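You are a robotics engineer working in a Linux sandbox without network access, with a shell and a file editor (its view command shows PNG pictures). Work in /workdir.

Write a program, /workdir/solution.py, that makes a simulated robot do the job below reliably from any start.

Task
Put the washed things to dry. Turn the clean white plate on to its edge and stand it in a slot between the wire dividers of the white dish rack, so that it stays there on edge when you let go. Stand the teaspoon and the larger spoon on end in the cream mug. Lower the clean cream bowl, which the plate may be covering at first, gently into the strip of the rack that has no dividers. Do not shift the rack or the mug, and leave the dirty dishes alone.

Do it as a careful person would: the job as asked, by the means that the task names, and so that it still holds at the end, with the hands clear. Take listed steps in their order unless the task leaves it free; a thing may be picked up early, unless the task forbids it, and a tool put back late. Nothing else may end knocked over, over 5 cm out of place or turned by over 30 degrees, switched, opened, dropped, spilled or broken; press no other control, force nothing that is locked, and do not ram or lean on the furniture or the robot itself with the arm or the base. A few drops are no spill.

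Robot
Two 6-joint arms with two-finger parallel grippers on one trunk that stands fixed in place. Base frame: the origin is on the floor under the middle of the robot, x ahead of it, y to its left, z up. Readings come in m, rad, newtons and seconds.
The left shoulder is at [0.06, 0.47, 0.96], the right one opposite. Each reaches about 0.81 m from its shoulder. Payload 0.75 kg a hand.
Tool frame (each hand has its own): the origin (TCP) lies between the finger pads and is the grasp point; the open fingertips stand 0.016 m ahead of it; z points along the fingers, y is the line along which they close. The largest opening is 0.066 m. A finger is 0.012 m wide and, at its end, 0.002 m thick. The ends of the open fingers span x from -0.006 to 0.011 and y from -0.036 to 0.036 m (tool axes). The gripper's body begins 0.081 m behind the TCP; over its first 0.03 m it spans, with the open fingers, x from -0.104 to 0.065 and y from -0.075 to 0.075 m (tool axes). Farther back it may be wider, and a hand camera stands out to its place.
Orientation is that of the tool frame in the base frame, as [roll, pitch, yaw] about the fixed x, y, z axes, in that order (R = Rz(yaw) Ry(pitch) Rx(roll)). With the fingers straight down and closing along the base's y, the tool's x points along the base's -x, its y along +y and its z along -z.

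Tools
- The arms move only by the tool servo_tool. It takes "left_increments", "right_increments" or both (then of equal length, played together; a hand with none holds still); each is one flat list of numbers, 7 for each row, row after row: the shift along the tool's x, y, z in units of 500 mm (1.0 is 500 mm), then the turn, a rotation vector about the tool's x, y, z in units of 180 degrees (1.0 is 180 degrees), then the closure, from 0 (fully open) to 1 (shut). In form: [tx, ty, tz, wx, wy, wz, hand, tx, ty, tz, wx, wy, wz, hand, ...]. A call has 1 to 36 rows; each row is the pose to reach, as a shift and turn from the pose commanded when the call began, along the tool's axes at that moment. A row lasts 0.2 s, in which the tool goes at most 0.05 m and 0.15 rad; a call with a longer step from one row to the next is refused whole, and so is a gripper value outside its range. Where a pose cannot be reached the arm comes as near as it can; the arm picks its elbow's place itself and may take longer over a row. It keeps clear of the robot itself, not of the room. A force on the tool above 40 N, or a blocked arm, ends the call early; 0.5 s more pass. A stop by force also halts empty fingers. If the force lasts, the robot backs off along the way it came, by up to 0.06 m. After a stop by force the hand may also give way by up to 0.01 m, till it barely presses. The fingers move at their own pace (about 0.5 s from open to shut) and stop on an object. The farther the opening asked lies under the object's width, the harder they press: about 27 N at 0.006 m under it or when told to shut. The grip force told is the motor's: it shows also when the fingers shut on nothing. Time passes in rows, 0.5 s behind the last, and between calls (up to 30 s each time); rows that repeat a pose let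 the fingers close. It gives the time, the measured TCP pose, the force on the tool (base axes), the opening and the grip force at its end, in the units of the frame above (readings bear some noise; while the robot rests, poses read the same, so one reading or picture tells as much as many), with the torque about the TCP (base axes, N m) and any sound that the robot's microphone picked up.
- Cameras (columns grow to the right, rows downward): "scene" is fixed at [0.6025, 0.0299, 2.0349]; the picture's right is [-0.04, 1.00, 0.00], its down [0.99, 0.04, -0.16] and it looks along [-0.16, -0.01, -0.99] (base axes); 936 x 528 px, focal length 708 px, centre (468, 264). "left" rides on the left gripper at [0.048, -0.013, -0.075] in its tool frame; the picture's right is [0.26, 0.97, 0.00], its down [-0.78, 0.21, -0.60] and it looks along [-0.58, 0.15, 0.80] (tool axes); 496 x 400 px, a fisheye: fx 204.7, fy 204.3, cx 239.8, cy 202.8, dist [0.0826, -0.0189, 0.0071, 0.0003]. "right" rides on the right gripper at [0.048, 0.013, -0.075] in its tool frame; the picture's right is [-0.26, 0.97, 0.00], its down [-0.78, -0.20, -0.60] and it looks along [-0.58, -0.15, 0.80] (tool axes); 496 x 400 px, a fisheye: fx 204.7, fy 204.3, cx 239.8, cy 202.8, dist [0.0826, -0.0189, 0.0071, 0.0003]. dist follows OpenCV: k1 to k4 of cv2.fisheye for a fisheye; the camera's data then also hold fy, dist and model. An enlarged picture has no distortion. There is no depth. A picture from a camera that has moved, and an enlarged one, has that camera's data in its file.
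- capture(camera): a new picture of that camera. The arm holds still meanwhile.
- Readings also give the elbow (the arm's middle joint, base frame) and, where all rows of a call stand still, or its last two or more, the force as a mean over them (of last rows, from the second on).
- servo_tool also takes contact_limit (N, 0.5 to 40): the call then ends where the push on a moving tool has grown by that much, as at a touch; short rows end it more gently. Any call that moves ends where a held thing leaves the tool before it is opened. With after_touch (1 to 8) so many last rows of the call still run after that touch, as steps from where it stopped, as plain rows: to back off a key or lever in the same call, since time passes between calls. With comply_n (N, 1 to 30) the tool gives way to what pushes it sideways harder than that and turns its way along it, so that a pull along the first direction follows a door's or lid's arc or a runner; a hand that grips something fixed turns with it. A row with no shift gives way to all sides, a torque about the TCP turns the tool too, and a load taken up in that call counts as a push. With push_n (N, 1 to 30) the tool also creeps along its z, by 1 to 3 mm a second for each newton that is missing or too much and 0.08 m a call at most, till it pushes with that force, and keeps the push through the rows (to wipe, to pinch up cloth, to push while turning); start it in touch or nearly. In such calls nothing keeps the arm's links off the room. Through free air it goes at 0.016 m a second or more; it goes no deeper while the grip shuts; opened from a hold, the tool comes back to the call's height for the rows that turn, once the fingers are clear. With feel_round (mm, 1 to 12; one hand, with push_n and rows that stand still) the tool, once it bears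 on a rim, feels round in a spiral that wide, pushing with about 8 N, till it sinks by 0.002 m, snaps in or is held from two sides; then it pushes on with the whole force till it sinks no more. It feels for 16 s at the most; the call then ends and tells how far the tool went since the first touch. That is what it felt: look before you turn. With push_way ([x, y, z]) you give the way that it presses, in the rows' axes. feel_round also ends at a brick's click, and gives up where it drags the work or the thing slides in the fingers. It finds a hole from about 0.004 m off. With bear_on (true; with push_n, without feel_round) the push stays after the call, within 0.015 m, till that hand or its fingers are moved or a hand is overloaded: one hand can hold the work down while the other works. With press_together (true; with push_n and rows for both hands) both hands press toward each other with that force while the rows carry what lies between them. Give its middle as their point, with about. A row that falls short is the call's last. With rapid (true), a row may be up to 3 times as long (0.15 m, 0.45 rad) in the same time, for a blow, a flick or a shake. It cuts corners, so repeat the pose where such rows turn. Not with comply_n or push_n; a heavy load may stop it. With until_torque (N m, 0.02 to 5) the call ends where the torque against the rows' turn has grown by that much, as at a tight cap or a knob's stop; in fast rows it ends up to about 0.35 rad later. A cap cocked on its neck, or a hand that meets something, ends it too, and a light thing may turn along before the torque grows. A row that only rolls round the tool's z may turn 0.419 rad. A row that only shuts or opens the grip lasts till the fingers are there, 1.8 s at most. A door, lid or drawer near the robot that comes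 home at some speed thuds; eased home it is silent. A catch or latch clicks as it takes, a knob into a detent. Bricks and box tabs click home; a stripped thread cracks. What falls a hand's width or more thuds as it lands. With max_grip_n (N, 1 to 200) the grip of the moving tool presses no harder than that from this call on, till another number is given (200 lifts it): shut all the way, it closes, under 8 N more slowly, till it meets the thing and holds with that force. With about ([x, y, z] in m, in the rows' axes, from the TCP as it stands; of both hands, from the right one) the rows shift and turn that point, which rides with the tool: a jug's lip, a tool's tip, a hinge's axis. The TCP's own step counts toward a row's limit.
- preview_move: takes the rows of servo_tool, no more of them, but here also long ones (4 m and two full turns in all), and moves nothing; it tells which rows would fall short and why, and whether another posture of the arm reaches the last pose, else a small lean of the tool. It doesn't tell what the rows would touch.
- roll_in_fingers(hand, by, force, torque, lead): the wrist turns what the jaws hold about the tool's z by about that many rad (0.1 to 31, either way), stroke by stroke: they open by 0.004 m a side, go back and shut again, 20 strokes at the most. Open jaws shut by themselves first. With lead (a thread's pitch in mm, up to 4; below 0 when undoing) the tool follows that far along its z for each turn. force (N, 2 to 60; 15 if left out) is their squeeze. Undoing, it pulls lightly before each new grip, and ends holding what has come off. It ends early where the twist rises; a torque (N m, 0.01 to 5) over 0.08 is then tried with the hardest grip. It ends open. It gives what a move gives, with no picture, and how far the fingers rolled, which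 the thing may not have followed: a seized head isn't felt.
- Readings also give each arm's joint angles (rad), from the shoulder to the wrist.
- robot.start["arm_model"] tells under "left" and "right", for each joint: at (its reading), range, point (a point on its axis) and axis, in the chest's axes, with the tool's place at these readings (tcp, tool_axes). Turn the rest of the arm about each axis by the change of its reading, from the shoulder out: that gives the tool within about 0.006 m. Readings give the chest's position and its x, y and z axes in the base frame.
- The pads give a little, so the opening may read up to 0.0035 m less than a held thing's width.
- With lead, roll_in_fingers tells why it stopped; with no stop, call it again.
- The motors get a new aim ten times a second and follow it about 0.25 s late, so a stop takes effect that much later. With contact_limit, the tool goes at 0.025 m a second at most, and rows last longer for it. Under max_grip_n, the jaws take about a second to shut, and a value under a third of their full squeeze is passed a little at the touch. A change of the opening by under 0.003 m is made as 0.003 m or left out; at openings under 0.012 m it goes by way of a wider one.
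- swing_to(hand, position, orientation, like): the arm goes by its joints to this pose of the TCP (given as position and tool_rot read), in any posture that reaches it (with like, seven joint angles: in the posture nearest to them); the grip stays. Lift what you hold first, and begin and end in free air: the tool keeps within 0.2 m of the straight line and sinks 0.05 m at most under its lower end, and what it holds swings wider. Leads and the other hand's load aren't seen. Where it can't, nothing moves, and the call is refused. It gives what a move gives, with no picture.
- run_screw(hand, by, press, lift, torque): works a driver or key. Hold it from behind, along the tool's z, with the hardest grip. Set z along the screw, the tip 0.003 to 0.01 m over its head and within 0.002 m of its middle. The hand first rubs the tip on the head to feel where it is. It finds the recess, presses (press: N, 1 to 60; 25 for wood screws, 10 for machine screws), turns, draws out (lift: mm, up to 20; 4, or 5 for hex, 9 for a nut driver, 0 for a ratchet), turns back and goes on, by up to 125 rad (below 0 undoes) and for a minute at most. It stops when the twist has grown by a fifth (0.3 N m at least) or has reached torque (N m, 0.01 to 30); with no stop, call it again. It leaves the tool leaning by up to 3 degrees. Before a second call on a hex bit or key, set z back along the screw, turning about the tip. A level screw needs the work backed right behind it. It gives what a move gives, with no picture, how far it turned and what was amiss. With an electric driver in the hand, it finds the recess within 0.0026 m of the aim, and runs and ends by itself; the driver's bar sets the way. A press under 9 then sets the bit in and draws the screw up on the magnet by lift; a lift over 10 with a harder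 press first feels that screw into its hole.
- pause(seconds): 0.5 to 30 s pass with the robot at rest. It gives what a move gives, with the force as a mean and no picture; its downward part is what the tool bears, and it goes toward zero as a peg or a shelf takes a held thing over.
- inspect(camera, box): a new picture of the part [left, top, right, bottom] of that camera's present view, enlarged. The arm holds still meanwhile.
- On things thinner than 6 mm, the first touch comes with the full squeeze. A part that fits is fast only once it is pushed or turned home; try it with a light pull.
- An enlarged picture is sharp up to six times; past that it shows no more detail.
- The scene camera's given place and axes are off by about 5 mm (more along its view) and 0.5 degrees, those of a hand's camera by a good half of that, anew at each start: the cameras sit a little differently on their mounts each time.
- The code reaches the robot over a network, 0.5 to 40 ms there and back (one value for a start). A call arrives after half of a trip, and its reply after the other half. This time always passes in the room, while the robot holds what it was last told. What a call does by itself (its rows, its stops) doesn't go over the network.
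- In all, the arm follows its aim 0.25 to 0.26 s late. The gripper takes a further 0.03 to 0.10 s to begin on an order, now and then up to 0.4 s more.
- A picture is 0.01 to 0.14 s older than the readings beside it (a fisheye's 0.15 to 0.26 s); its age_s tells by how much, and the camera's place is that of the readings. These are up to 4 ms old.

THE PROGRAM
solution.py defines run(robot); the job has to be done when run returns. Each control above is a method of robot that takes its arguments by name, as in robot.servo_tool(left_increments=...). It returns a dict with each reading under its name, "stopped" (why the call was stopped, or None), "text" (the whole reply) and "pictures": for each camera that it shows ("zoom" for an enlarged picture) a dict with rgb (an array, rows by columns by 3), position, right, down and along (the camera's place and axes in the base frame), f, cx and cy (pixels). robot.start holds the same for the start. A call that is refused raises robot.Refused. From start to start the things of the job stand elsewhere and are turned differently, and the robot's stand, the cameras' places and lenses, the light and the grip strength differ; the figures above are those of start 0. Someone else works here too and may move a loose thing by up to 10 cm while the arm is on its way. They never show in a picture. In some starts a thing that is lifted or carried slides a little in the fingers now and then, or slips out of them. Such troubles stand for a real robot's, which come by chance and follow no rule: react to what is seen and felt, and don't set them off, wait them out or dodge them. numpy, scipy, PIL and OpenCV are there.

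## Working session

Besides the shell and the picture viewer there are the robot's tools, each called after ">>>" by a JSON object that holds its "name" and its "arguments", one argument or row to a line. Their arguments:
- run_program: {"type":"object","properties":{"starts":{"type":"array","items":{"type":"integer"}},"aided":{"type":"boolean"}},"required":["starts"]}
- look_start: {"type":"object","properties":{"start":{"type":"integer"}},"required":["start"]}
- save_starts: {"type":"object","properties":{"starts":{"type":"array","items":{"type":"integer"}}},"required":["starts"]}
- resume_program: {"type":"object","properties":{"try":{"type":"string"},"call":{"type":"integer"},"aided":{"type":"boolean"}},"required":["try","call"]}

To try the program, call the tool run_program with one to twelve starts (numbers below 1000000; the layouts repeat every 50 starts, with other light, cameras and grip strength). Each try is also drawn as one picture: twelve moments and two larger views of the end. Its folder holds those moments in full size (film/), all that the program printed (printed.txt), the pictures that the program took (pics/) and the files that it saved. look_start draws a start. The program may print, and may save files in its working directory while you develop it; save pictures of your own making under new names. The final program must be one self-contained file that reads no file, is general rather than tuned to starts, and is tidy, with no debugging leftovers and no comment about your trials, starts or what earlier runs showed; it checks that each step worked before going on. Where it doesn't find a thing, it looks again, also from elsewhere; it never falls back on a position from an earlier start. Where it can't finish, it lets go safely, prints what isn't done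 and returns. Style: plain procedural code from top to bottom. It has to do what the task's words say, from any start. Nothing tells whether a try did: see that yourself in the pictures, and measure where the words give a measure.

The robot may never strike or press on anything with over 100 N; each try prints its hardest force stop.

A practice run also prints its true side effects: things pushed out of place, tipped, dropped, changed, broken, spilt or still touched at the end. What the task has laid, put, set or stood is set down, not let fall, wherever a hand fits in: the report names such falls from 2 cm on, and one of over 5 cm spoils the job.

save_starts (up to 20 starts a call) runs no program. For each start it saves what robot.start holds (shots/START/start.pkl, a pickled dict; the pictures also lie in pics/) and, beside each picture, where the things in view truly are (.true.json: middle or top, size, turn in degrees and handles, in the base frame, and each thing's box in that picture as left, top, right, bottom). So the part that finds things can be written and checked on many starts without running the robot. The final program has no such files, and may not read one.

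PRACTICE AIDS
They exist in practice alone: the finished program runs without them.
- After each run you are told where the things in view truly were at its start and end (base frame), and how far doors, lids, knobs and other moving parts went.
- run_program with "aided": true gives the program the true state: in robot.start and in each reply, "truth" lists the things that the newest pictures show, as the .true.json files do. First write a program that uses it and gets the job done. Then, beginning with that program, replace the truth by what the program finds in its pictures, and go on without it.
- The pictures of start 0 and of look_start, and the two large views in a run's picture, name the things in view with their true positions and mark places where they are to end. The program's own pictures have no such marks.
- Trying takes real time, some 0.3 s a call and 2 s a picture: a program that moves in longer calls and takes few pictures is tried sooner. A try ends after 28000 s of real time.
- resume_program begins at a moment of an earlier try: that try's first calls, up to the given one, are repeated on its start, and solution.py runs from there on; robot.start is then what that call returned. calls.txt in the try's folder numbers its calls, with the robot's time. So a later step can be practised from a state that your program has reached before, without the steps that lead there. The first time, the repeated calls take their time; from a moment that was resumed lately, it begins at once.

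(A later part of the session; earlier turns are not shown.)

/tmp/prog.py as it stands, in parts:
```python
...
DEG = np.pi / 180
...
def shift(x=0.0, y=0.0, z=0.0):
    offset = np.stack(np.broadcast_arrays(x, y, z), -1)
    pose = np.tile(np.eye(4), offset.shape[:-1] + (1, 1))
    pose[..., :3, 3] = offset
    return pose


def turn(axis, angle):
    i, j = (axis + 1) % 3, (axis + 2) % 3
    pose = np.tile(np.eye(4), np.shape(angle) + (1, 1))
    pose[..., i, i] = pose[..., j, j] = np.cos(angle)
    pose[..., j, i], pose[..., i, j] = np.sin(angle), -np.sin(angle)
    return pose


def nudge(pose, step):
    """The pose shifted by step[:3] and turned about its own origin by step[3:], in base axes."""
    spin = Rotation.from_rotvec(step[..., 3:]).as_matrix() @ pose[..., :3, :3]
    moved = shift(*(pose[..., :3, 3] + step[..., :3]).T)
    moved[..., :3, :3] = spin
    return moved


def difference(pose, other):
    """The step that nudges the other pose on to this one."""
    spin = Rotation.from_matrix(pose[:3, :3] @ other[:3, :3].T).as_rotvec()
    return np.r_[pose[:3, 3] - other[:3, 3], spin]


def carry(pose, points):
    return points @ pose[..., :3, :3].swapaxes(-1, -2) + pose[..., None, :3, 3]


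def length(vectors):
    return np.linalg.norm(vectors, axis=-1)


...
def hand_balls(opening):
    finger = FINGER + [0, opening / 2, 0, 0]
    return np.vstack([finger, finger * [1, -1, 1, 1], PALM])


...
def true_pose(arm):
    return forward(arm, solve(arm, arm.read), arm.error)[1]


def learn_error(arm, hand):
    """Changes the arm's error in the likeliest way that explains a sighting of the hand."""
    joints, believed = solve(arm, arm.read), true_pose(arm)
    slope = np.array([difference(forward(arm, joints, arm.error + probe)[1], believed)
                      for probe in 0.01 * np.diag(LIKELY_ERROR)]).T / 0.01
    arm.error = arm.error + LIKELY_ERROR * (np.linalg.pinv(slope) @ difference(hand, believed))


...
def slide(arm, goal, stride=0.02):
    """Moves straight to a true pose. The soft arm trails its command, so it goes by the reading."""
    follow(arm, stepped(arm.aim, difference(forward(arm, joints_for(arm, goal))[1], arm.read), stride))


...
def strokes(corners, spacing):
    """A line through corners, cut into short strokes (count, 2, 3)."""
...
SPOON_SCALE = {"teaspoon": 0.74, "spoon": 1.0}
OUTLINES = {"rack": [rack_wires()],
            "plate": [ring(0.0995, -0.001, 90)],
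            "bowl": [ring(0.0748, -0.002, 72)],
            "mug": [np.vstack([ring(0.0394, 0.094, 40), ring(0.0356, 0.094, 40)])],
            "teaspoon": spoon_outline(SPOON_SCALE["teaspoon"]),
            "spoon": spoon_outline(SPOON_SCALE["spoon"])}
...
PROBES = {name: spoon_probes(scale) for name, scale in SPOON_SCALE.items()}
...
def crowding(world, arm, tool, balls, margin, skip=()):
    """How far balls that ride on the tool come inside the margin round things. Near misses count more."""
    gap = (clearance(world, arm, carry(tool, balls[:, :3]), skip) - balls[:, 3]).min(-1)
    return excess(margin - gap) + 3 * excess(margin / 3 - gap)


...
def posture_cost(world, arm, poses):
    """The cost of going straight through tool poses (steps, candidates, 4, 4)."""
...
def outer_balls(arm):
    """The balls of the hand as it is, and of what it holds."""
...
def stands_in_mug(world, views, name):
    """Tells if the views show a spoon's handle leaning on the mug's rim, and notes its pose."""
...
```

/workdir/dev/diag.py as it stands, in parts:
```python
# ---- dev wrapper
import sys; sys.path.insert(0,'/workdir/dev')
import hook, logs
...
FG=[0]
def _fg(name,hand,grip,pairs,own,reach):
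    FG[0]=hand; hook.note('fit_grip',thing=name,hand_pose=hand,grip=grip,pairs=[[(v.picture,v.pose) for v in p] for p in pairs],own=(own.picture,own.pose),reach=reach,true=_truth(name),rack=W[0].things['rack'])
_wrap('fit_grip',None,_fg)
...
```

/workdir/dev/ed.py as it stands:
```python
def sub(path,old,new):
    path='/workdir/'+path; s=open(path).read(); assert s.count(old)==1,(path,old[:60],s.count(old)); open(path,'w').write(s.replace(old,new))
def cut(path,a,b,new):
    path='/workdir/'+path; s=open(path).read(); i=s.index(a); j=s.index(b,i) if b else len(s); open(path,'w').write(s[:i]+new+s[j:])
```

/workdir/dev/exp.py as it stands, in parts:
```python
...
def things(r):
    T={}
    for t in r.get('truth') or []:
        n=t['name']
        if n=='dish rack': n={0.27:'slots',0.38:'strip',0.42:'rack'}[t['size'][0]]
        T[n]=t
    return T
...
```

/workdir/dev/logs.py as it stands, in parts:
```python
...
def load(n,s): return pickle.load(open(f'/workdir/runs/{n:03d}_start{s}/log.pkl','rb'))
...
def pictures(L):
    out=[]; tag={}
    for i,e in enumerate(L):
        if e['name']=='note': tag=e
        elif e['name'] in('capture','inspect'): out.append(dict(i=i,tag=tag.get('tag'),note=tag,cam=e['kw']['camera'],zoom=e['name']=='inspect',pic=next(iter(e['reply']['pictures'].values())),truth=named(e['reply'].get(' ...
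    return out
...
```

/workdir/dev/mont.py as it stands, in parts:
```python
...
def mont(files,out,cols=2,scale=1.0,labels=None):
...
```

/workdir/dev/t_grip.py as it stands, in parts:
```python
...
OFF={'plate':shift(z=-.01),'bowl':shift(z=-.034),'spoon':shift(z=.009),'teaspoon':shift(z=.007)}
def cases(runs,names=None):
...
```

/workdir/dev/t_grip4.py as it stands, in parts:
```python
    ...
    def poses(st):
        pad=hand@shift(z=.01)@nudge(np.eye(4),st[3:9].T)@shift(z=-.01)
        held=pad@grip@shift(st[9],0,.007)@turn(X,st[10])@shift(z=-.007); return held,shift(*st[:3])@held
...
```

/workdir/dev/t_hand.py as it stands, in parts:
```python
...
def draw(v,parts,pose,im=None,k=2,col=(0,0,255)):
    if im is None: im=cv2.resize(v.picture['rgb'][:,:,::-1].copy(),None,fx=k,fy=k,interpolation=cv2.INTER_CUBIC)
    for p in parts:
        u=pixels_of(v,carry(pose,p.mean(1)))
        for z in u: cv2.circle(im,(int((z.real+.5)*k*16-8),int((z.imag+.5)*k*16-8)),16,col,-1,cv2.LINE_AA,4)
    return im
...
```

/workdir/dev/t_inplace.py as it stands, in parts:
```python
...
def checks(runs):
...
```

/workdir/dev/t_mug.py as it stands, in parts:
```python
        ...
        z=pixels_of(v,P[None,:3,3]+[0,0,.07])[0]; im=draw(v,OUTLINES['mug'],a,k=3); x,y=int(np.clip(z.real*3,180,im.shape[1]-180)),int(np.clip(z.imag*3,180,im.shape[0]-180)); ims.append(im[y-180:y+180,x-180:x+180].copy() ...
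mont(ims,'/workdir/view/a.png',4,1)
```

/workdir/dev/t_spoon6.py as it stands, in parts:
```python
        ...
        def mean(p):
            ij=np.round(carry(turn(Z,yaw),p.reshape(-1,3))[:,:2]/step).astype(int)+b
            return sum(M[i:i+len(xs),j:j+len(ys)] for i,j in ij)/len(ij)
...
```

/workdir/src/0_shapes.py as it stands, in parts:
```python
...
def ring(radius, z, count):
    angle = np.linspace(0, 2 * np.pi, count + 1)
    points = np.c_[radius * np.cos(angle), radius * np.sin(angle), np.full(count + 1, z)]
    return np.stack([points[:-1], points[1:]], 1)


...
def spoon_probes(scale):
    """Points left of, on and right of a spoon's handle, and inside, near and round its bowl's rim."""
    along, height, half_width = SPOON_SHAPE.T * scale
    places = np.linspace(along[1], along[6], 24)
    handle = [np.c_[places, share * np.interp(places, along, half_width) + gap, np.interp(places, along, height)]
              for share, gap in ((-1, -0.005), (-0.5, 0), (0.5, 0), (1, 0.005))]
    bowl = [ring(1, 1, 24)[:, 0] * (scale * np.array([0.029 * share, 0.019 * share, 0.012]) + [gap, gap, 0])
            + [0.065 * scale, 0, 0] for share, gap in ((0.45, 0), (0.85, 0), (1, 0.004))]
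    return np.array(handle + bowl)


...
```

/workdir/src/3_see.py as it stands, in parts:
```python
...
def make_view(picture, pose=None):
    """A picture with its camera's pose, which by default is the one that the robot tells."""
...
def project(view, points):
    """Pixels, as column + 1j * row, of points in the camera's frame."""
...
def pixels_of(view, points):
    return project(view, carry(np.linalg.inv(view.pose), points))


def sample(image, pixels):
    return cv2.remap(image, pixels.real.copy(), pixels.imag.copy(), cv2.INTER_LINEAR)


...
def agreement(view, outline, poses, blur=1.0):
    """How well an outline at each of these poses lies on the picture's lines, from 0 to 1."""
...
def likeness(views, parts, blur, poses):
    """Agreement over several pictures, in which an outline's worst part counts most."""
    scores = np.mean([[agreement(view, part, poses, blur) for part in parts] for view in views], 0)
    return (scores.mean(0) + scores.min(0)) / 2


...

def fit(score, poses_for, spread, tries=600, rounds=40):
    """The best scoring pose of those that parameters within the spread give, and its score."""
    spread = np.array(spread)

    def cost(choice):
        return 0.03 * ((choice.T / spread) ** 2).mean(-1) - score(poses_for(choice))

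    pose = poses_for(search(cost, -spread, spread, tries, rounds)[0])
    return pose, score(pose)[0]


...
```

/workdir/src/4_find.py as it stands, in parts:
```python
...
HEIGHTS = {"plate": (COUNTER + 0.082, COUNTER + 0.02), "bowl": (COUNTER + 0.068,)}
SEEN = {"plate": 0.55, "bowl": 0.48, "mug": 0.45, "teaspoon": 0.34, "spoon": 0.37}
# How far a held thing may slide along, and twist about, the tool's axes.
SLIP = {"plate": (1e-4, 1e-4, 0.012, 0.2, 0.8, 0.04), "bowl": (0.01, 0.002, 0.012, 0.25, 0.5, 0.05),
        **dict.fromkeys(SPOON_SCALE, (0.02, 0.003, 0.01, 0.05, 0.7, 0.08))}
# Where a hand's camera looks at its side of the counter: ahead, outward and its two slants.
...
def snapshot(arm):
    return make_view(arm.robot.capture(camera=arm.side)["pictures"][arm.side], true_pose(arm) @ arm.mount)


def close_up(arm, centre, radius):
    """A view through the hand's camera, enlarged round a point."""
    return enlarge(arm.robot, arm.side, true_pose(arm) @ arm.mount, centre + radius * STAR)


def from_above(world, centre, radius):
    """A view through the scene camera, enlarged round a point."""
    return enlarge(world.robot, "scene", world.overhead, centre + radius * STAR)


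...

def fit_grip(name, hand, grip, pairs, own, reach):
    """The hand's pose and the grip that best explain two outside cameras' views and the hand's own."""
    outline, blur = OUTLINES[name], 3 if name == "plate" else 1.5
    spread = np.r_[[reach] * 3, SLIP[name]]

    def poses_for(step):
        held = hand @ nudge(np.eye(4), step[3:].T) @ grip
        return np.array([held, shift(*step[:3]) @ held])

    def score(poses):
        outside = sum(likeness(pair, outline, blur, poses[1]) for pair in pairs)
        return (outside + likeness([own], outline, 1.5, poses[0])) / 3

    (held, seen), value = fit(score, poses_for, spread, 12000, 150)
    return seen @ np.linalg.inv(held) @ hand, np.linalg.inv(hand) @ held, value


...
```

```bash
cd /workdir && rm -rf src_old3 && cp -r src src_old3 && cat dev/ed.py && python3 - <<'E'
import sys; sys.path.insert(0,'/workdir/dev')
from ed import *
cut('src/4_find.py','def fit_grip(','@@END@@' ,'') if 0 else None
s=open('src/4_find.py').read(); i=s.index('def fit_grip(')
s=s[:i]+'''def fit_grip(name, hand, grip, width, pairs, own, reach):
    """The hand's pose and the grip that best explain two outside cameras' views and the hand's own."""
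    outline, pads = OUTLINES[name], hand @ shift(z=0.01)
    spread = np.r_[[reach] * 3, SLIP[name]]
    if name in SPOON_SCALE:
        spread[-1] = 0.5 if width > 0.003 else 2  # A handle that has rolled lies flat between the pads.
        changes = [change_in(view, other, hand) for pair in pairs for view, other in (pair, pair[::-1])]
    else:
        changes = [difference_of(view, *pair) for pair in pairs for view in pair]

    def poses_for(step):
        held = pads @ nudge(np.eye(4), step[3:9].T) @ shift(z=-0.01) @ grip
        held = held @ shift(step[9], 0, 0.007) @ turn(X, step[10]) @ shift(z=-0.007)
        return np.array([held, shift(*step[:3]) @ held])

    def score(poses):
        if name in SPOON_SCALE:
            return cover(changes, name, poses[1]) + 0.3 * agreement(own, outline[0], poses[0], 1.5)
        outside = likeness(changes, outline, 3 if name == "plate" else 1.5, poses[1])
        return (2 * outside + likeness([own], outline, 1.5, poses[0])) / 3

    (held, seen), value = fit(score, poses_for, spread, 12000, 150, 0.1 if name in SPOON_SCALE else 0.03)
    return seen @ np.linalg.inv(held) @ hand, np.linalg.inv(hand) @ held, value


def measure_grip(world, arm, helper, reach):
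    """Finds how the held thing has slid or twisted between the pads, and where it truly hangs.

    Two cameras see it before and after a short move; the difference hides the background.
    """
    start = true_pose(arm)
    centre = (start @ arm.grip)[:3, 3] + [0, 0, 0.01]
    before = close_up(helper, centre, 0.14), from_above(world, centre, 0.14)
    slide(arm, shift(-0.025, 0, 0.02) @ start)
    after = close_up(helper, centre, 0.14), from_above(world, centre, 0.14)
    hand = true_pose(arm)
    for view in before:
        view.pose = hand @ np.linalg.inv(start) @ view.pose
    own = snapshot(arm) if arm.holds == "plate" else close_up(arm, (hand @ arm.grip)[:3, 3], 0.1)
    hand, grip, score = fit_grip(arm.holds, hand, arm.grip, arm.width, list(zip(before, after)), own, reach)
    if score > 0.2:
        arm.grip = grip
        learn_error(arm, hand)
    return score > 0.2
'''
open('src/4_find.py','w').write(s)
sub('src/4_find.py','''# How far a held thing may slide along, and twist about, the tool's axes.
SLIP = {"plate": (1e-4, 1e-4, 0.012, 0.2, 0.8, 0.04), "bowl": (0.01, 0.002, 0.012, 0.25, 0.5, 0.05),
        **dict.fromkeys(SPOON_SCALE, (0.02, 0.003, 0.01, 0.05, 0.7, 0.08))}''','''# How far a held thing may slide along and twist about the tool's axes, and then its own x.
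SLIP = {"plate": (1e-4, 1e-4, 0.012, 0.2, 0.8, 0.04, 1e-4, 1e-4),
        "bowl": (0.01, 0.002, 0.012, 0.25, 0.5, 0.05, 1e-4, 1e-4),
        **dict.fromkeys(SPOON_SCALE, (0.005, 0.002, 0.008, 0.03, 1.5, 0.08, 0.035, 0.5))}''')
sub('src/3_see.py','''def fit(score, poses_for, spread, tries=600, rounds=40):''','''def difference_of(view, old, new):
    """A view that shows what has changed between two pictures."""
    return SimpleNamespace(picture=view.picture, image=new.image - old.image + 128, pose=view.pose, fields={})


def change_in(view, other, hand):
    """A view that is positive where it differs from the other one, negative where not, and 0 on the hand."""
    new, old = (np.log(cv2.GaussianBlur(each.image, (0, 0), 0.8) + 30) for each in (view, other))
    new -= np.median(new - old, (0, 1))
    nearest = np.clip(new, cv2.erode(old, np.ones((3, 3))), cv2.dilate(old, np.ones((3, 3))))
    change = np.minimum(5 * abs(new - nearest).max(-1), 1) - 0.4
    balls = hand_balls(0.006)
    for each in (view, other):
        centres = carry(np.linalg.inv(each.pose) @ hand, balls[:, :3])
        sizes = each.picture["f"] * (balls[:, 3] + 0.003) / np.maximum(centres[:, Z], 0.02)
        for pixel, size in zip(project(each, centres), sizes):
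            cv2.circle(change, (int(pixel.real), int(pixel.imag)), int(size), 0, -1)
    return SimpleNamespace(picture=view.picture, image=cv2.GaussianBlur(change, (0, 0), 1.5), pose=view.pose)


def cover(changes, name, poses):
    """How well a spoon at each of these poses covers what has changed, and no more."""
    points = carry(poses.reshape(-1, 4, 4), PROBES[name][:, ::2].reshape(-1, 3))
    found = np.mean([sample(view.image, pixels_of(view, points)) for view in changes], 0)
    return found.reshape(-1, 7, 12).mean(-1) @ [0, 0.25, 0.25, 0, 0.25, 0.25, -0.3]


def fit(score, poses_for, spread, tries=600, rounds=40, caution=0.03):''')
sub('src/3_see.py','return 0.03 * ((choice.T / spread)','return caution * ((choice.T / spread)')
sub('dev/diag.py','def _fg(name,hand,grip,pairs,own,reach):','def _fg(name,hand,grip,width,pairs,own,reach):')
sub('dev/diag.py',"reach=reach,true=","reach=reach,width=width,true=")
E
cat > dev/t_grip5.py <<'E'
"""t_grip5.py "[runs]" [dish] : replays fit_grip as it is in src"""
import sys; sys.path.insert(0,'/workdir/dev')
from t_grip import *
def tip(c,P):
    t=c['true']; n=c['thing']
    if not t or 'centre' not in t: return '?'
    if n in HEIGHTS: return str(((P@OFF[n])[:3,3]*1e3-np.array(t['centre'])*1e3).round())
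    ax=np.array(t['centre'])-t['handles'][0]; ax/=length(ax); k=SPOON_SCALE[n]
    m=carry(P,np.array([[0.07*k,0,.011*k]]))[0]-t['centre']-.07*k*ax; return 'bowl%3.0f,%4.0f a%2.0f'%(length(m[:2])*1e3,m[2]*1e3,np.degrees(np.arccos(np.clip(ax@P[:3,0],-1,1))))
def allcases(runs,names):
    for c in cases(runs,names):
        if 'width' not in c:
            L=load(c['r'],c['s']); c['width']=next(e['reply']['right_gripper_width'] for e in L[:c['i']][::-1] if e['name']=='servo_tool')
        yield c
def one(c):
    pairs=[[make_view(*v) for v in p] for p in c['pairs']]; own=make_view(*c['own']); n=c['thing']; t=time.time()
    h,g,v=fit_grip(n,c['hand_pose'],c['grip'],c['width'],pairs,own,c['reach'] if n in HEIGHTS else .015); d=difference(g,c['grip'])
    return '%d:%3d:%d %s w%4.1f '%(c['r'],c['s'],c['k'],n[:3],c['width']*1e3)+tip(c,c['fix']@c['hand_pose']@c['grip'])+' -> %.2f '%v+tip(c,c['fix']@h@g)+' rot %s'%(d[3:]/DEG).round().astype(int)
if __name__=='__main__':
    from multiprocessing import Pool
    print('\n'.join(Pool(2).map(one,list(allcases(eval(sys.argv[1]),HEIGHTS if 'dish' in sys.argv else SPOON_SCALE)))))
E
OMP_NUM_THREADS=1 python3 dev/t_grip5.py "[23,24]"
```

```text
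def sub(path,old,new):
    path='/workdir/'+path; s=open(path).read(); assert s.count(old)==1,(path,old[:60],s.count(old)); open(path,'w').write(s.replace(old,new))
def cut(path,a,b,new):
    path='/workdir/'+path; s=open(path).read(); i=s.index(a); j=s.index(b,i) if b else len(s); open(path,'w').write(s[:i]+new+s[j:])
23:  5:1 tea w 6.8 bowl  4,  -5 a 1 -> 0.33 bowl  3, -12 a 7 rot [15  8  2]
23:  5:2 tea w 6.4 bowl 46,  15 a28 -> 0.32 bowl  2,  -6 a 1 rot [-12  28  -6]
23:  5:3 tea w 1.6 bowl 14,  -2 a 9 -> 0.37 bowl  4,  -6 a17 rot [-72  17  28]
23:  5:4 spo w 1.6 bowl 29,  17 a14 -> 0.43 bowl  1,  -3 a 7 rot [-79 -11 -15]
23:  6:1 tea w 7.5 bowl  3,   3 a 0 -> 0.50 bowl  6,  -5 a 4 rot [7 4 1]
23:  6:2 spo w 8.4 bowl  7,   2 a 2 -> 0.47 bowl  8,   1 a 4 rot [ 6  4 -2]
23: 12:1 tea w 7.0 bowl  3,   2 a 2 -> 0.39 bowl  4,  -4 a 3 rot [ 5  0 -2]
23: 12:2 spo w 8.3 bowl  6,  -5 a 1 -> 0.40 bowl  3,  -2 a 1 rot [11 -1 -1]
23: 13:1 tea w 6.4 bowl  7,  -4 a 3 -> 0.47 bowl  8, -10 a 3 rot [23  0 -3]
23: 13:2 spo w 9.0 bowl  5,  -6 a 2 -> 0.41 bowl  5,  -9 a 2 rot [ 6 -2  1]
23: 64:1 tea w 7.4 bowl  6,   8 a 2 -> 0.45 bowl  5,  -2 a 2 rot [ 1 -3 -1]
23: 64:2 spo w 9.0 bowl  5,  -8 a 2 -> 0.32 bowl  6, -14 a 1 rot [-4 -1  2]
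23:111:1 tea w 7.0 bowl  4,   0 a 2 -> 0.44 bowl  4, -10 a 4 rot [ 6 -2 -2]
23:111:2 spo w 8.9 bowl  1,  -4 a 1 -> 0.36 bowl 12,  -5 a 0 rot [-4  1  0]
24: 15:1 tea w 7.3 bowl105, -27 a69 -> 0.38 bowl  3,   0 a 3 rot [-7 71  8]
24: 15:2 tea w 7.3 bowl 50,  30 a31 -> 0.31 bowl  8,  -5 a 6 rot [  9  29 -15]
24: 15:3 tea w 7.3 bowl 23,  37 a 9 -> 0.19 bowl 25,  32 a 9 rot [ 0  0 -2]
24: 15:4 tea w 7.3 bowl  8,  41 a 6 -> 0.18 bowl 10,  47 a13 rot [ 0  7 -8]
24: 15:5 tea w 7.3 bowl 21,  37 a 6 -> 0.27 bowl  6,  12 a15 rot [-1  9 15]
24: 15:6 tea w 5.9 bowl  3,  12 a 3 -> 0.31 bowl  7,  -8 a 5 rot [ 8  8 -4]
24: 15:7 spo w 2.0 bowl 47,   0 a25 -> 0.36 bowl 25, -34 a13 rot [101  11 -29]
24: 19:1 tea w 6.5 bowl 14,  -4 a 5 -> 0.53 bowl  2,  -2 a11 rot [-15  -6  -2]
24: 19:2 spo w 9.9 bowl 16,   0 a 4 -> 0.46 bowl  7,  -3 a 3 rot [-3  7  1]
24: 20:1 tea w 6.8 bowl  1,   1 a 0 -> 0.53 bowl  1,  -6 a 2 rot [-1  1  1]
24: 20:2 spo w 8.6 bowl  6,   2 a 2 -> 0.41 bowl  2,  -5 a 2 rot [1 0 1]
24: 21:1 tea w 6.5 bowl  3,  -0 a 2 -> 0.35 bowl  4,  -1 a 4 rot [ 9  3 -2]
24: 21:2 spo w10.1 bowl  8,   7 a 2 -> 0.35 bowl  2,  -5 a 2 rot [-5  0  1]
24: 66:1 tea w 6.8 bowl  4,  -3 a 2 -> 0.42 bowl  3,  -1 a 3 rot [-3  2  0]
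24: 66:2 spo w 7.5 bowl  7,  -5 a 1 -> 0.51 bowl  2,   1 a 3 rot [-15   2   1]
24: 67:1 tea w 7.4 bowl  8,   8 a 2 -> 0.28 bowl 10,   6 a 3 rot [-5 -1  1]
24: 67:2 spo w 9.0 bowl 10,  -8 a 2 -> 0.35 bowl  8,   1 a 4 rot [-5 -3 -1]
```

```bash
cd /workdir && cat > dev/v_grip.py <<'E'
"""v_grip.py run s:k ... : draws spoon fits: green before, red fitted, blue true axis"""
import sys; sys.path.insert(0,'/workdir/dev')
from t_grip5 import *
ims=[]
for arg in sys.argv[2:]:
    s,k=map(int,arg.split(':')); c=next(c for c in allcases([int(sys.argv[1])],None) if c['s']==s and c['k']==k); n=c['thing']
    pairs=[[make_view(*v) for v in p] for p in c['pairs']]; own=make_view(*c['own'])
    h,g,v=fit_grip(n,c['hand_pose'],c['grip'],c['width'],pairs,own,c['reach']); print(arg,'%.2f'%v,tip(c,c['fix']@h@g),c['true'])
    t=c['true']; ax=np.array(t['centre'])-t['handles'][0]; ax/=length(ax); A=carry(np.linalg.inv(c['fix']),t['centre']+np.outer([-.09,.09],ax)*SPOON_SCALE.get(n,1))
    def show(w,P,img):
        kk=480/max(img.shape[:2]); im=cv2.resize(img,None,fx=kk,fy=kk,interpolation=cv2.INTER_CUBIC)
        draw(w,OUTLINES[n],c['hand_pose']@c['grip'],im,kk,(0,255,0)); draw(w,[strokes(A,.01)],np.eye(4),im,kk,(255,0,0)); ims.append(draw(w,OUTLINES[n],P,im,kk))
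    for w,P in((pairs[0][1],h@g),(pairs[1][1],h@g),(own,c['hand_pose']@g)): show(w,P,w.picture['rgb'][:,:,::-1].copy())
    if '-c' in os.environ.get('V','') if (os:=__import__('os')) else 0:
        for w,o in((pairs[0][1],pairs[0][0]),(pairs[1][1],pairs[1][0]),(pairs[0][0],pairs[0][1])):
            show(w,h@g,cv2.cvtColor(np.uint8((change_in(w,o,c['hand_pose']).image+.4)*255),cv2.COLOR_GRAY2BGR))
mont(ims,'/workdir/view/a.png',3,1)
E
sed -i "s/if '-c' in os.environ.get('V','') if (os:=__import__('os')) else 0:/if len(sys.argv)==3:/" dev/v_grip.py; python3 dev/v_grip.py 24 15:7
```

```text
15:7 0.36 bowl 23, -32 a11 {'name': 'spoon', 'centre': [0.457, -0.371, 1.134], 'size': [0.189, 0.039, 0.018], 'yaw': 168.0, 'tilt': 95, 'foot_top_z': [1.039, 1.23], 'handles': [[0.459, -0.372, 1.161]]}
```

View /workdir/view/a.png

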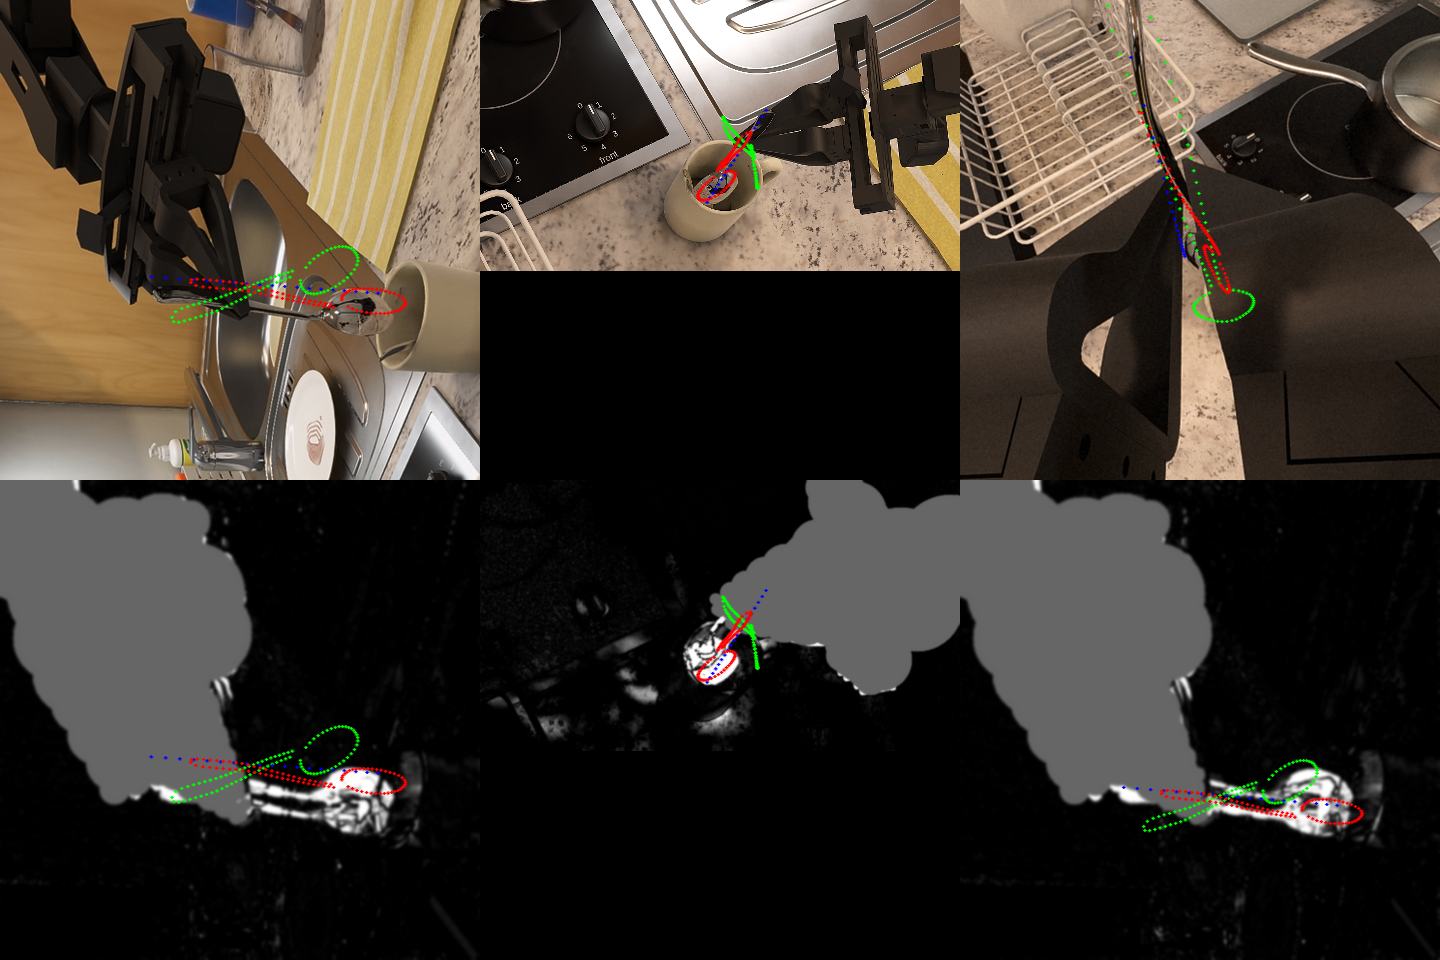

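```bash
cd /workdir && grep -h "glance l watch" runs/02[34]_start*/out.txt | awk '{print $5}' | sort -n | tr '\n' ' '; echo; grep -h "glance r watch" runs/02[34]_start*/out.txt | awk '{print $5}' | sort -n | tr '\n' ' '; echo;  grep -h "glance r line_up" runs/02[34]_start*/out.txt | awk '{print $5}' | sort -n | tr '\n' ' '; echo; grep -h "glance l line_up" runs/02[34]_start*/out.txt | awk '{print $5}' | sort -n | tr '\n' ' '; echo; grep -n "glance\|grip" runs/024_start15/out.txt | sed -n '/grip teaspoon/,$p' | tail -32 | cut -c1-110
```

```text
0.35 0.38 0.40 0.47 0.53 0.57 0.57 0.57 0.58 0.58 0.59 0.59 0.60 0.60 0.61 0.61 0.62 0.62 0.62 0.64 0.65 0.65 0.66 0.66 0.67 0.68 0.68 0.69 0.69 0.69 0.69 0.69 0.69 0.69 0.69 0.69 0.70 0.70 0.70 0.70 0.71 0.71 0.71 0.72 0.72 0.72 0.72 0.72 0.73 0.73 0.74 0.75 0.75 0.76 0.77 
0.38 0.39 0.41 0.42 0.42 0.42 0.42 0.43 0.43 0.44 0.44 0.44 0.44 0.44 0.44 0.46 0.47 0.48 0.49 0.50 0.52 0.52 0.53 0.53 0.53 0.53 0.54 0.56 0.56 0.57 0.58 0.58 0.61 0.61 0.61 0.62 0.62 0.62 0.63 0.63 0.65 0.66 0.66 0.66 0.66 0.67 0.67 0.67 0.67 0.69 0.69 0.70 0.71 0.72 0.75 
0.00 0.00 0.02 0.04 0.11 0.14 0.15 0.16 0.16 0.17 0.17 0.18 0.19 0.19 0.19 0.20 0.21 0.22 0.22 0.23 0.23 0.23 0.23 0.25 0.25 0.26 0.26 0.27 0.28 0.29 0.29 0.29 0.29 0.29 0.29 0.30 0.31 0.32 0.32 0.35 0.35 0.37 0.42 0.50 0.50 0.51 0.52 0.55 0.56 0.56 0.56 0.56 0.57 0.57 0.57 0.58 0.59 0.59 0.61 0.61 0.64 0.65 0.66 0.68 
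0.32 0.33 0.35 0.39 0.40 0.40 0.41 0.41 0.42 0.42 0.43 0.43 0.43 0.45 0.46 0.46 0.46 0.46 0.47 0.47 0.47 0.48 0.50 0.50 0.51 0.52 0.52 0.52 0.56 0.56 
107:593  grip teaspoon 0.26 [-6. -0.  3.] [ 2. -6.  1.] hand [ -3. -12.   2.] err [  4 -36  39]
110:657   glance r find 0.46 9mm 0.7deg
111:663   glance r find 0.48 26mm 2.7deg
112:669   glance r find 0.58 24mm 2.4deg
116:674   glance r find 0.65 6mm 1.0deg
117:680   glance r find 0.55 5mm 0.5deg
122:686   glance r pick 0.00
126:721   glance r line_up 0.18
129:728   glance l watch 0.65 2mm 0.3deg
130:730   glance r line_up 0.59 6mm 1.4deg
131:740  grip teaspoon 0.20 [-16.  -1.   4.] [ 0.  4. -2.] hand [ 5. -2. -2.] err [ 9  1 -7]
133:787   glance l watch 0.60 3mm 0.7deg
134:789   glance r is_in_place 0.38
137:800   glance r pick 0.28
141:841   glance r line_up 0.19
144:847   glance l watch 0.72 3mm 0.6deg
145:849   glance r line_up 0.61 4mm 0.6deg
146:859  grip spoon 0.20 [0. 0. 0.] [ 0.  0. -0.] hand [0. 0. 0.] err [  6 -15  -6]
148:912   glance l watch 0.57 3mm 0.3deg
149:914   glance r is_in_place 0.36
151:924   glance l find 0.55 14mm 1.4deg
152:930   glance l find 0.37
153:936   glance l find 0.35
156:942   glance l pick 0.31
161:973   glance r watch 0.53 6mm 0.8deg
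162:975   glance l line_up 0.52 8mm 0.9deg
163:985  grip bowl 0.52 [10.  2.  2.] [-2.  0.  2.] hand [ 2. -3.  5.] err [ 3 -3  1]
165:992   glance r watch 0.44 13mm 1.2deg
166:994   glance l line_up 0.56 4mm 0.5deg
167:1004  grip bowl 0.55 [-2.  1. -3.] [ 1. -2. -1.] hand [ 2. -4. -2.] err [ 2 -3 -2]
169:1063   glance r watch 0.44 11mm 1.0deg
170:1065   glance l is_in_place 0.68 6mm 0.3deg
```

```bash
cd /workdir && python3 - <<'E'
import sys; sys.path.insert(0,'/workdir/dev')
from ed import *
sub('src/4_find.py','''    slide(arm, shift(-0.025, 0, 0.02) @ start)
''','''    across = np.cross(centre - true_pose(helper)[:3, 3], [0, 0, 1])
    aside = shift(*np.outer(across / length(across), [0.04, -0.04])[:2], 0.02) @ start
    cost = crowding(world, arm, aside, outer_balls(arm), 0.04) + posture_cost(world, arm, [aside])
    slide(arm, aside[cost.argmin()])
''')
sub('src/0_shapes.py','''    bowl = [ring(1, 1, 24)[:, 0] * (scale * np.array([0.029 * share, 0.019 * share, 0.012]) + [gap, gap, 0])
            + [0.065 * scale, 0, 0] for share, gap in ((0.45, 0), (0.85, 0), (1, 0.004))]''','''    bowl = [ring(1, 1, 24)[:, 0] * (scale * np.array([0.029 * share, 0.019 * share, z]) + [gap, gap, 0])
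            + [0.065 * scale, 0, 0] for share, z, gap in ((0.45, 0.005, 0), (0.85, 0.011, 0), (1, 0.012, 0.004))]''')
E
OMP_NUM_THREADS=1 python3 dev/t_grip5.py "[24]" | cut -c1-17,36-; cat dev/t_inplace.py; grep -h "IN PLACE.*spoon" runs/02[234]_start*/out.txt | cut -c1-60 | awk '{printf "%s | ", $0; if(NR%2==0) print ""}'
```

```text
24: 15:1 tea w 7. -> 0.40 bowl  7, -10 a 3 rot [-3 72  4]
24: 15:2 tea w 7. -> 0.30 bowl  9,  -6 a 7 rot [ 14  27 -25]
24: 15:3 tea w 7. -> 0.19 bowl 29,  20 a 7 rot [ 0 -7  3]
24: 15:4 tea w 7. -> 0.19 bowl 10,  92 a11 rot [  3   4 -28]
24: 15:5 tea w 7. -> 0.26 bowl  9,  12 a 8 rot [-2  2 19]
24: 15:6 tea w 5. -> 0.32 bowl  6,  -7 a 1 rot [ 23   4 -10]
24: 15:7 spo w 2. -> 0.35 bowl 14, -13 a 9 rot [103  14 -33]
24: 19:1 tea w 6. -> 0.51 bowl  6,   1 a14 rot [-9 -9 -2]
24: 19:2 spo w 9. -> 0.45 bowl  5,  -9 a 3 rot [-10   2   0]
24: 20:1 tea w 6. -> 0.54 bowl  3,  -6 a 1 rot [ 2 -1  1]
24: 20:2 spo w 8. -> 0.41 bowl  1, -10 a 2 rot [-1  1  0]
24: 21:1 tea w 6. -> 0.34 bowl 10, -10 a 4 rot [ 4 -5 -2]
24: 21:2 spo w10. -> 0.34 bowl  4,  -4 a 3 rot [-4 -1  1]
24: 66:1 tea w 6. -> 0.42 bowl  4,  -3 a 4 rot [-4  0 -2]
24: 66:2 spo w 7. -> 0.51 bowl  3,   1 a 2 rot [-7  0 -1]
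24: 67:1 tea w 7. -> 0.30 bowl  5,   0 a 1 rot [-21   1   6]
24: 67:2 spo w 9. -> 0.36 bowl  9,   0 a 4 rot [-4 -2 -1]
"""t_inplace.py "[runs]": replays the dish check"""
import sys; sys.path.insert(0,'/workdir/dev')
from show import *
NM={'plate':'side plate','bowl':'cereal bowl'}
def checks(runs):
  for r in runs:
    for s in starts(r):
        try: L=load(r,s)
        except Exception: continue
        fix=next((e['fix'] for e in L[::-1] if e.get('tag')=='fix'),None)
        V=[p for p in views(L) if p['zoom'] and 'is_in_place' in p['tag'][:24]]
        for a,b in zip(V[::2],V[1::2]):
            held=[e for e in L[:a['i']] if 'held' in e][-1]['held'][0]
            t=next((named(e['reply'].get('truth')).get(NM.get(held,held)) for e in L[b['i']:a['i']-8:-1] if 'reply' in e and named(e['reply'].get('truth')).get(NM.get(held,held))),None)
            yield dict(r=r,s=s,name=held,views=[a['view'],b['view']],things=a['note']['things'],truth=t,fix=fix,i=a['i'])
if __name__=='__main__':
    ims=[]
    for c in checks(eval(sys.argv[1])):
        if c['name']!='plate' or (len(sys.argv)>2 and str(c['s'])!=sys.argv[2]): continue
        P,v=locate_dish(c['views'],'plate',c['things']['plate']); I=np.linalg.inv(c['things']['rack'])@P
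        print(c['r'],c['s'],'%.2f'%v,(I[:3,3]*1000).round(),I[:3,2].round(2),'err',(((c['fix']@P@shift(z=-.01))[:3,3]-c['truth']['centre'])*1000).round(),c['truth'].get('tilt'))
        for w in c['views']: ims.append(draw(w,OUTLINES['plate'],P,k=640/max(w.image.shape[:2])))
    mont(ims[:6],'/workdir/view/a.png',2,1)
248 IN PLACE teaspoon 0.57 err [5 1 0] true [0.562, -0.336,  | 367 IN PLACE spoon 0.59 err [ -2 -10  -6] true [0.577, -0.34 | 
506 IN PLACE teaspoon 0.61 err [-21 -40   1] true [0.512, -0 | 623 IN PLACE spoon 0.56 err [-24 -49   5] true [0.506, -0.31 | 
339 IN PLACE teaspoon 0.41 err [-12 -18  -6] true [0.486, -0 | 456 IN PLACE spoon 0.51 err [ 1 -7 -6] true [0.474, -0.272,  | 
326 IN PLACE teaspoon 0.63 err [ 0 -4 -2] true [0.518, -0.39 | 441 IN PLACE spoon 0.59 err [ 0 -1 -5] true [0.528, -0.425,  | 
583 IN PLACE teaspoon 0.42 err [-19 -27  -3] true [0.481, -0 | 697 IN PLACE spoon 0.57 err [-18 -52   8] true [0.499, -0.23 | 
257 IN PLACE teaspoon 0.44 err [-2 -3 -3] true [0.477, -0.37 | 373 IN PLACE spoon 0.60 err [-2 -2 -4] true [0.491, -0.408,  | 
262 IN PLACE teaspoon 0.56 err [-25 -33   2] true [0.563, -0 | 403 IN PLACE spoon 0.66 err [-6  3 -3] true [0.577, -0.301,  | 
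355 IN PLACE teaspoon 0.51 err [-14 -45  -3] true [0.512, -0 | 475 IN PLACE spoon 0.63 err [-4 -3 -7] true [0.529, -0.37, 0 | 
266 IN PLACE teaspoon 0.48 err [-6 -3 -3] true [0.525, -0.36 | 389 IN PLACE spoon 0.51 err [ 3 -6  6] true [0.505, -0.358,  | 
322 IN PLACE teaspoon 0.58 err [ 1 -6 -3] true [0.557, -0.36 | 451 IN PLACE spoon 0.54 err [-5 -8 -2] true [0.536, -0.358,  | 
448 IN PLACE teaspoon 0.45 err [ -3 -40 -19] true [0.482, -0 | 619 IN PLACE spoon 0.57 err [-3 -3 -5] true [0.504, -0.235,  | 
345 IN PLACE teaspoon 0.46 err [ 2 -1 -2] true [0.529, -0.35 | 471 IN PLACE spoon 0.50 err [  1 -10  -3] true [0.517, -0.34 | 
340 IN PLACE teaspoon 0.55 err [-17 -41   5] true [0.505, -0 | 461 IN PLACE spoon 0.62 err [-1 -3 -5] true [0.523, -0.295,  | 
793 IN PLACE teaspoon 0.55 err [-26 -32  -1] true [0.479, -0 | 918 IN PLACE spoon 0.57 err [ 38 -67  78] true [0.423, -0.38 | 
268 IN PLACE teaspoon 0.52 err [-26 -31  -3] true [0.505, -0 | 449 IN PLACE spoon 0.47 err [-1 -6  1] true [0.499, -0.273,  | 
256 IN PLACE teaspoon 0.60 err [ 3 -2 -2] true [0.553, -0.39 | 377 IN PLACE spoon 0.70 err [ 4 -1 -1] true [0.568, -0.412,  | 
352 IN PLACE teaspoon 0.52 err [-14 -44   1] true [0.504, -0 | 474 IN PLACE spoon 0.64 err [ 3  1 -2] true [0.506, -0.251,  | 
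267 IN PLACE teaspoon 0.43 err [ 0 -6 -3] true [0.473, -0.37 | 384 IN PLACE spoon 0.49 err [ 0 -9 -3] true [0.455, -0.373,  | 
257 IN PLACE teaspoon 0.41 err [ 1  2 -4] true [0.493, -0.27 | 379 IN PLACE spoon 0.54 err [ 1 -8 -6] true [0.471, -0.272,  | 
```

```bash
cd /workdir && cat > dev/t_stand.py <<'E'
"""t_stand.py "[runs]" [r:s:name ...]: replays the spoon check"""
import sys; sys.path.insert(0,'/workdir/dev')
from t_inplace import *
def run1(c,name=None):
    w=SimpleNamespace(things=dict(c['things'])); n=name or c['name']; sc=[]; f=S.fit
    def g(*a,**k): r=f(*a,**k); sc.append(r); return r
    S.fit=g; ok=S.stands_in_mug(w,c['views'],n); S.fit=f
    return ok,sc[-1],w.things.get(n)
def one(c):
    ok,(P,v),_=run1(c); t=c['truth']; e=((c['fix']@P@shift(z=.008))[:3,3]-t['centre'])*1e3 if t and c['fix'] is not None else None
    o='%d:%3d %s %.2f %s'%(c['r'],c['s'],c['name'][:3],v,e.round().astype(int) if e is not None else '')
    if c['name']=='teaspoon': o+=' as large %.2f'%run1(c,'spoon')[1][1]
    return o
if __name__=='__main__':
    C=[c for c in checks(eval(sys.argv[1])) if c['name'] in SPOON_SCALE]
    if len(sys.argv)>2:
        ims=[]
        for a in sys.argv[2:]:
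            c=next(c for c in C if '%d:%d:%s'%(c['r'],c['s'],c['name'][:3])==a); ok,(P,v),_=run1(c)
            for w in c['views']: k=480/max(w.image.shape[:2]); ims.append(draw(w,OUTLINES[c['name']][:1],P,draw(w,OUTLINES['mug'],c['things']['mug'],k=k,col=(0,255,0)),k))
        mont(ims,'/workdir/view/a.png',4,.75)
    else:
        from multiprocessing import Pool
        R=Pool(2).map(one,C)
        for r in R: print(r,end=' || ' if 'tea' in r else '\n')
E
OMP_NUM_THREADS=1 python3 dev/t_stand.py "[22,23,24]"
```

```text
22:  3 tea 0.63 [ 0 -4 -2] as large 0.41 || 22:  3 spo 0.64 [ 1 -4 -1]
22:  5 tea 0.42 [-19 -26  -3] as large 0.56 || 22:  5 spo 0.55 [-19 -52   7]
22:  7 tea 0.44 [-4 -7 -4] as large 0.55 || 22:  7 spo 0.58 [-1 -4 -3]
22:  8 tea 0.56 [-23 -33   2] as large 0.64 || 22:  8 spo 0.66 [-5  3 -4]
22: 10 tea 0.58 [ 2 -3 -3] as large 0.47 || 22: 10 spo 0.59 [-2 -9 -7]
22: 25 tea 0.44 [ -3 -16  -5] as large 0.51 || 22: 25 spo 0.52 [ 3 -7 -7]
22:111 tea 0.61 [-18 -39   2] as large 0.51 || 22:111 spo 0.57 [-23 -49   5]
23:  5 tea 0.40 [-10 -41  -3] as large 0.54 || 23:  5 spo 0.51 [ 2 -3  0]
23:  6 tea 0.46 [ -7 -45   0] as large 0.63 || 23:  6 spo 0.48 [ 1 -9 -4]
23: 12 tea 0.48 [-6 -3 -3] as large 0.55 || 23: 12 spo 0.52 [ 0 -6 -7]
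23: 13 tea 0.58 [ 0 -7 -2] as large 0.43 || 23: 13 spo 0.55 [-5 -6 -2]
23: 64 tea 0.55 [-16 -41   6] as large 0.53 || 23: 64 spo 0.65 [ 2 -1  0]
23:111 tea 0.53 [-12 -45  -7] as large 0.65 || 23:111 spo 0.63 [-4 -2 -8]
24: 15 tea 0.55 [-25 -32  -1] as large 0.43 || 24: 15 spo 0.57 [ 37 -68  78]
24: 19 tea 0.52 [-25 -30  -3] as large 0.52 || 24: 19 spo 0.42 [-20 -46   8]
24: 20 tea 0.60 [ 0 -2 -2] as large 0.42 || 24: 20 spo 0.73 [-2  4 -1]
24: 21 tea 0.52 [-14 -43   1] as large 0.55 || 24: 21 spo 0.64 [ 1  1 -2]
24: 66 tea 0.41 [ 0 -1 -1] as large 0.57 || 24: 66 spo 0.50 [ -2 -12  -9]
24: 67 tea 0.39 [-1  2 -3] as large 0.57 || 24: 67 spo 0.54 [ 1 -8 -7]
```

```bash
cd /workdir && OMP_NUM_THREADS=1 python3 dev/t_stand.py "[22,23,24]" 22:8:tea 22:111:spo 23:6:tea 24:15:spo 24:19:spo 24:21:tea
```

```text
(no output)
```

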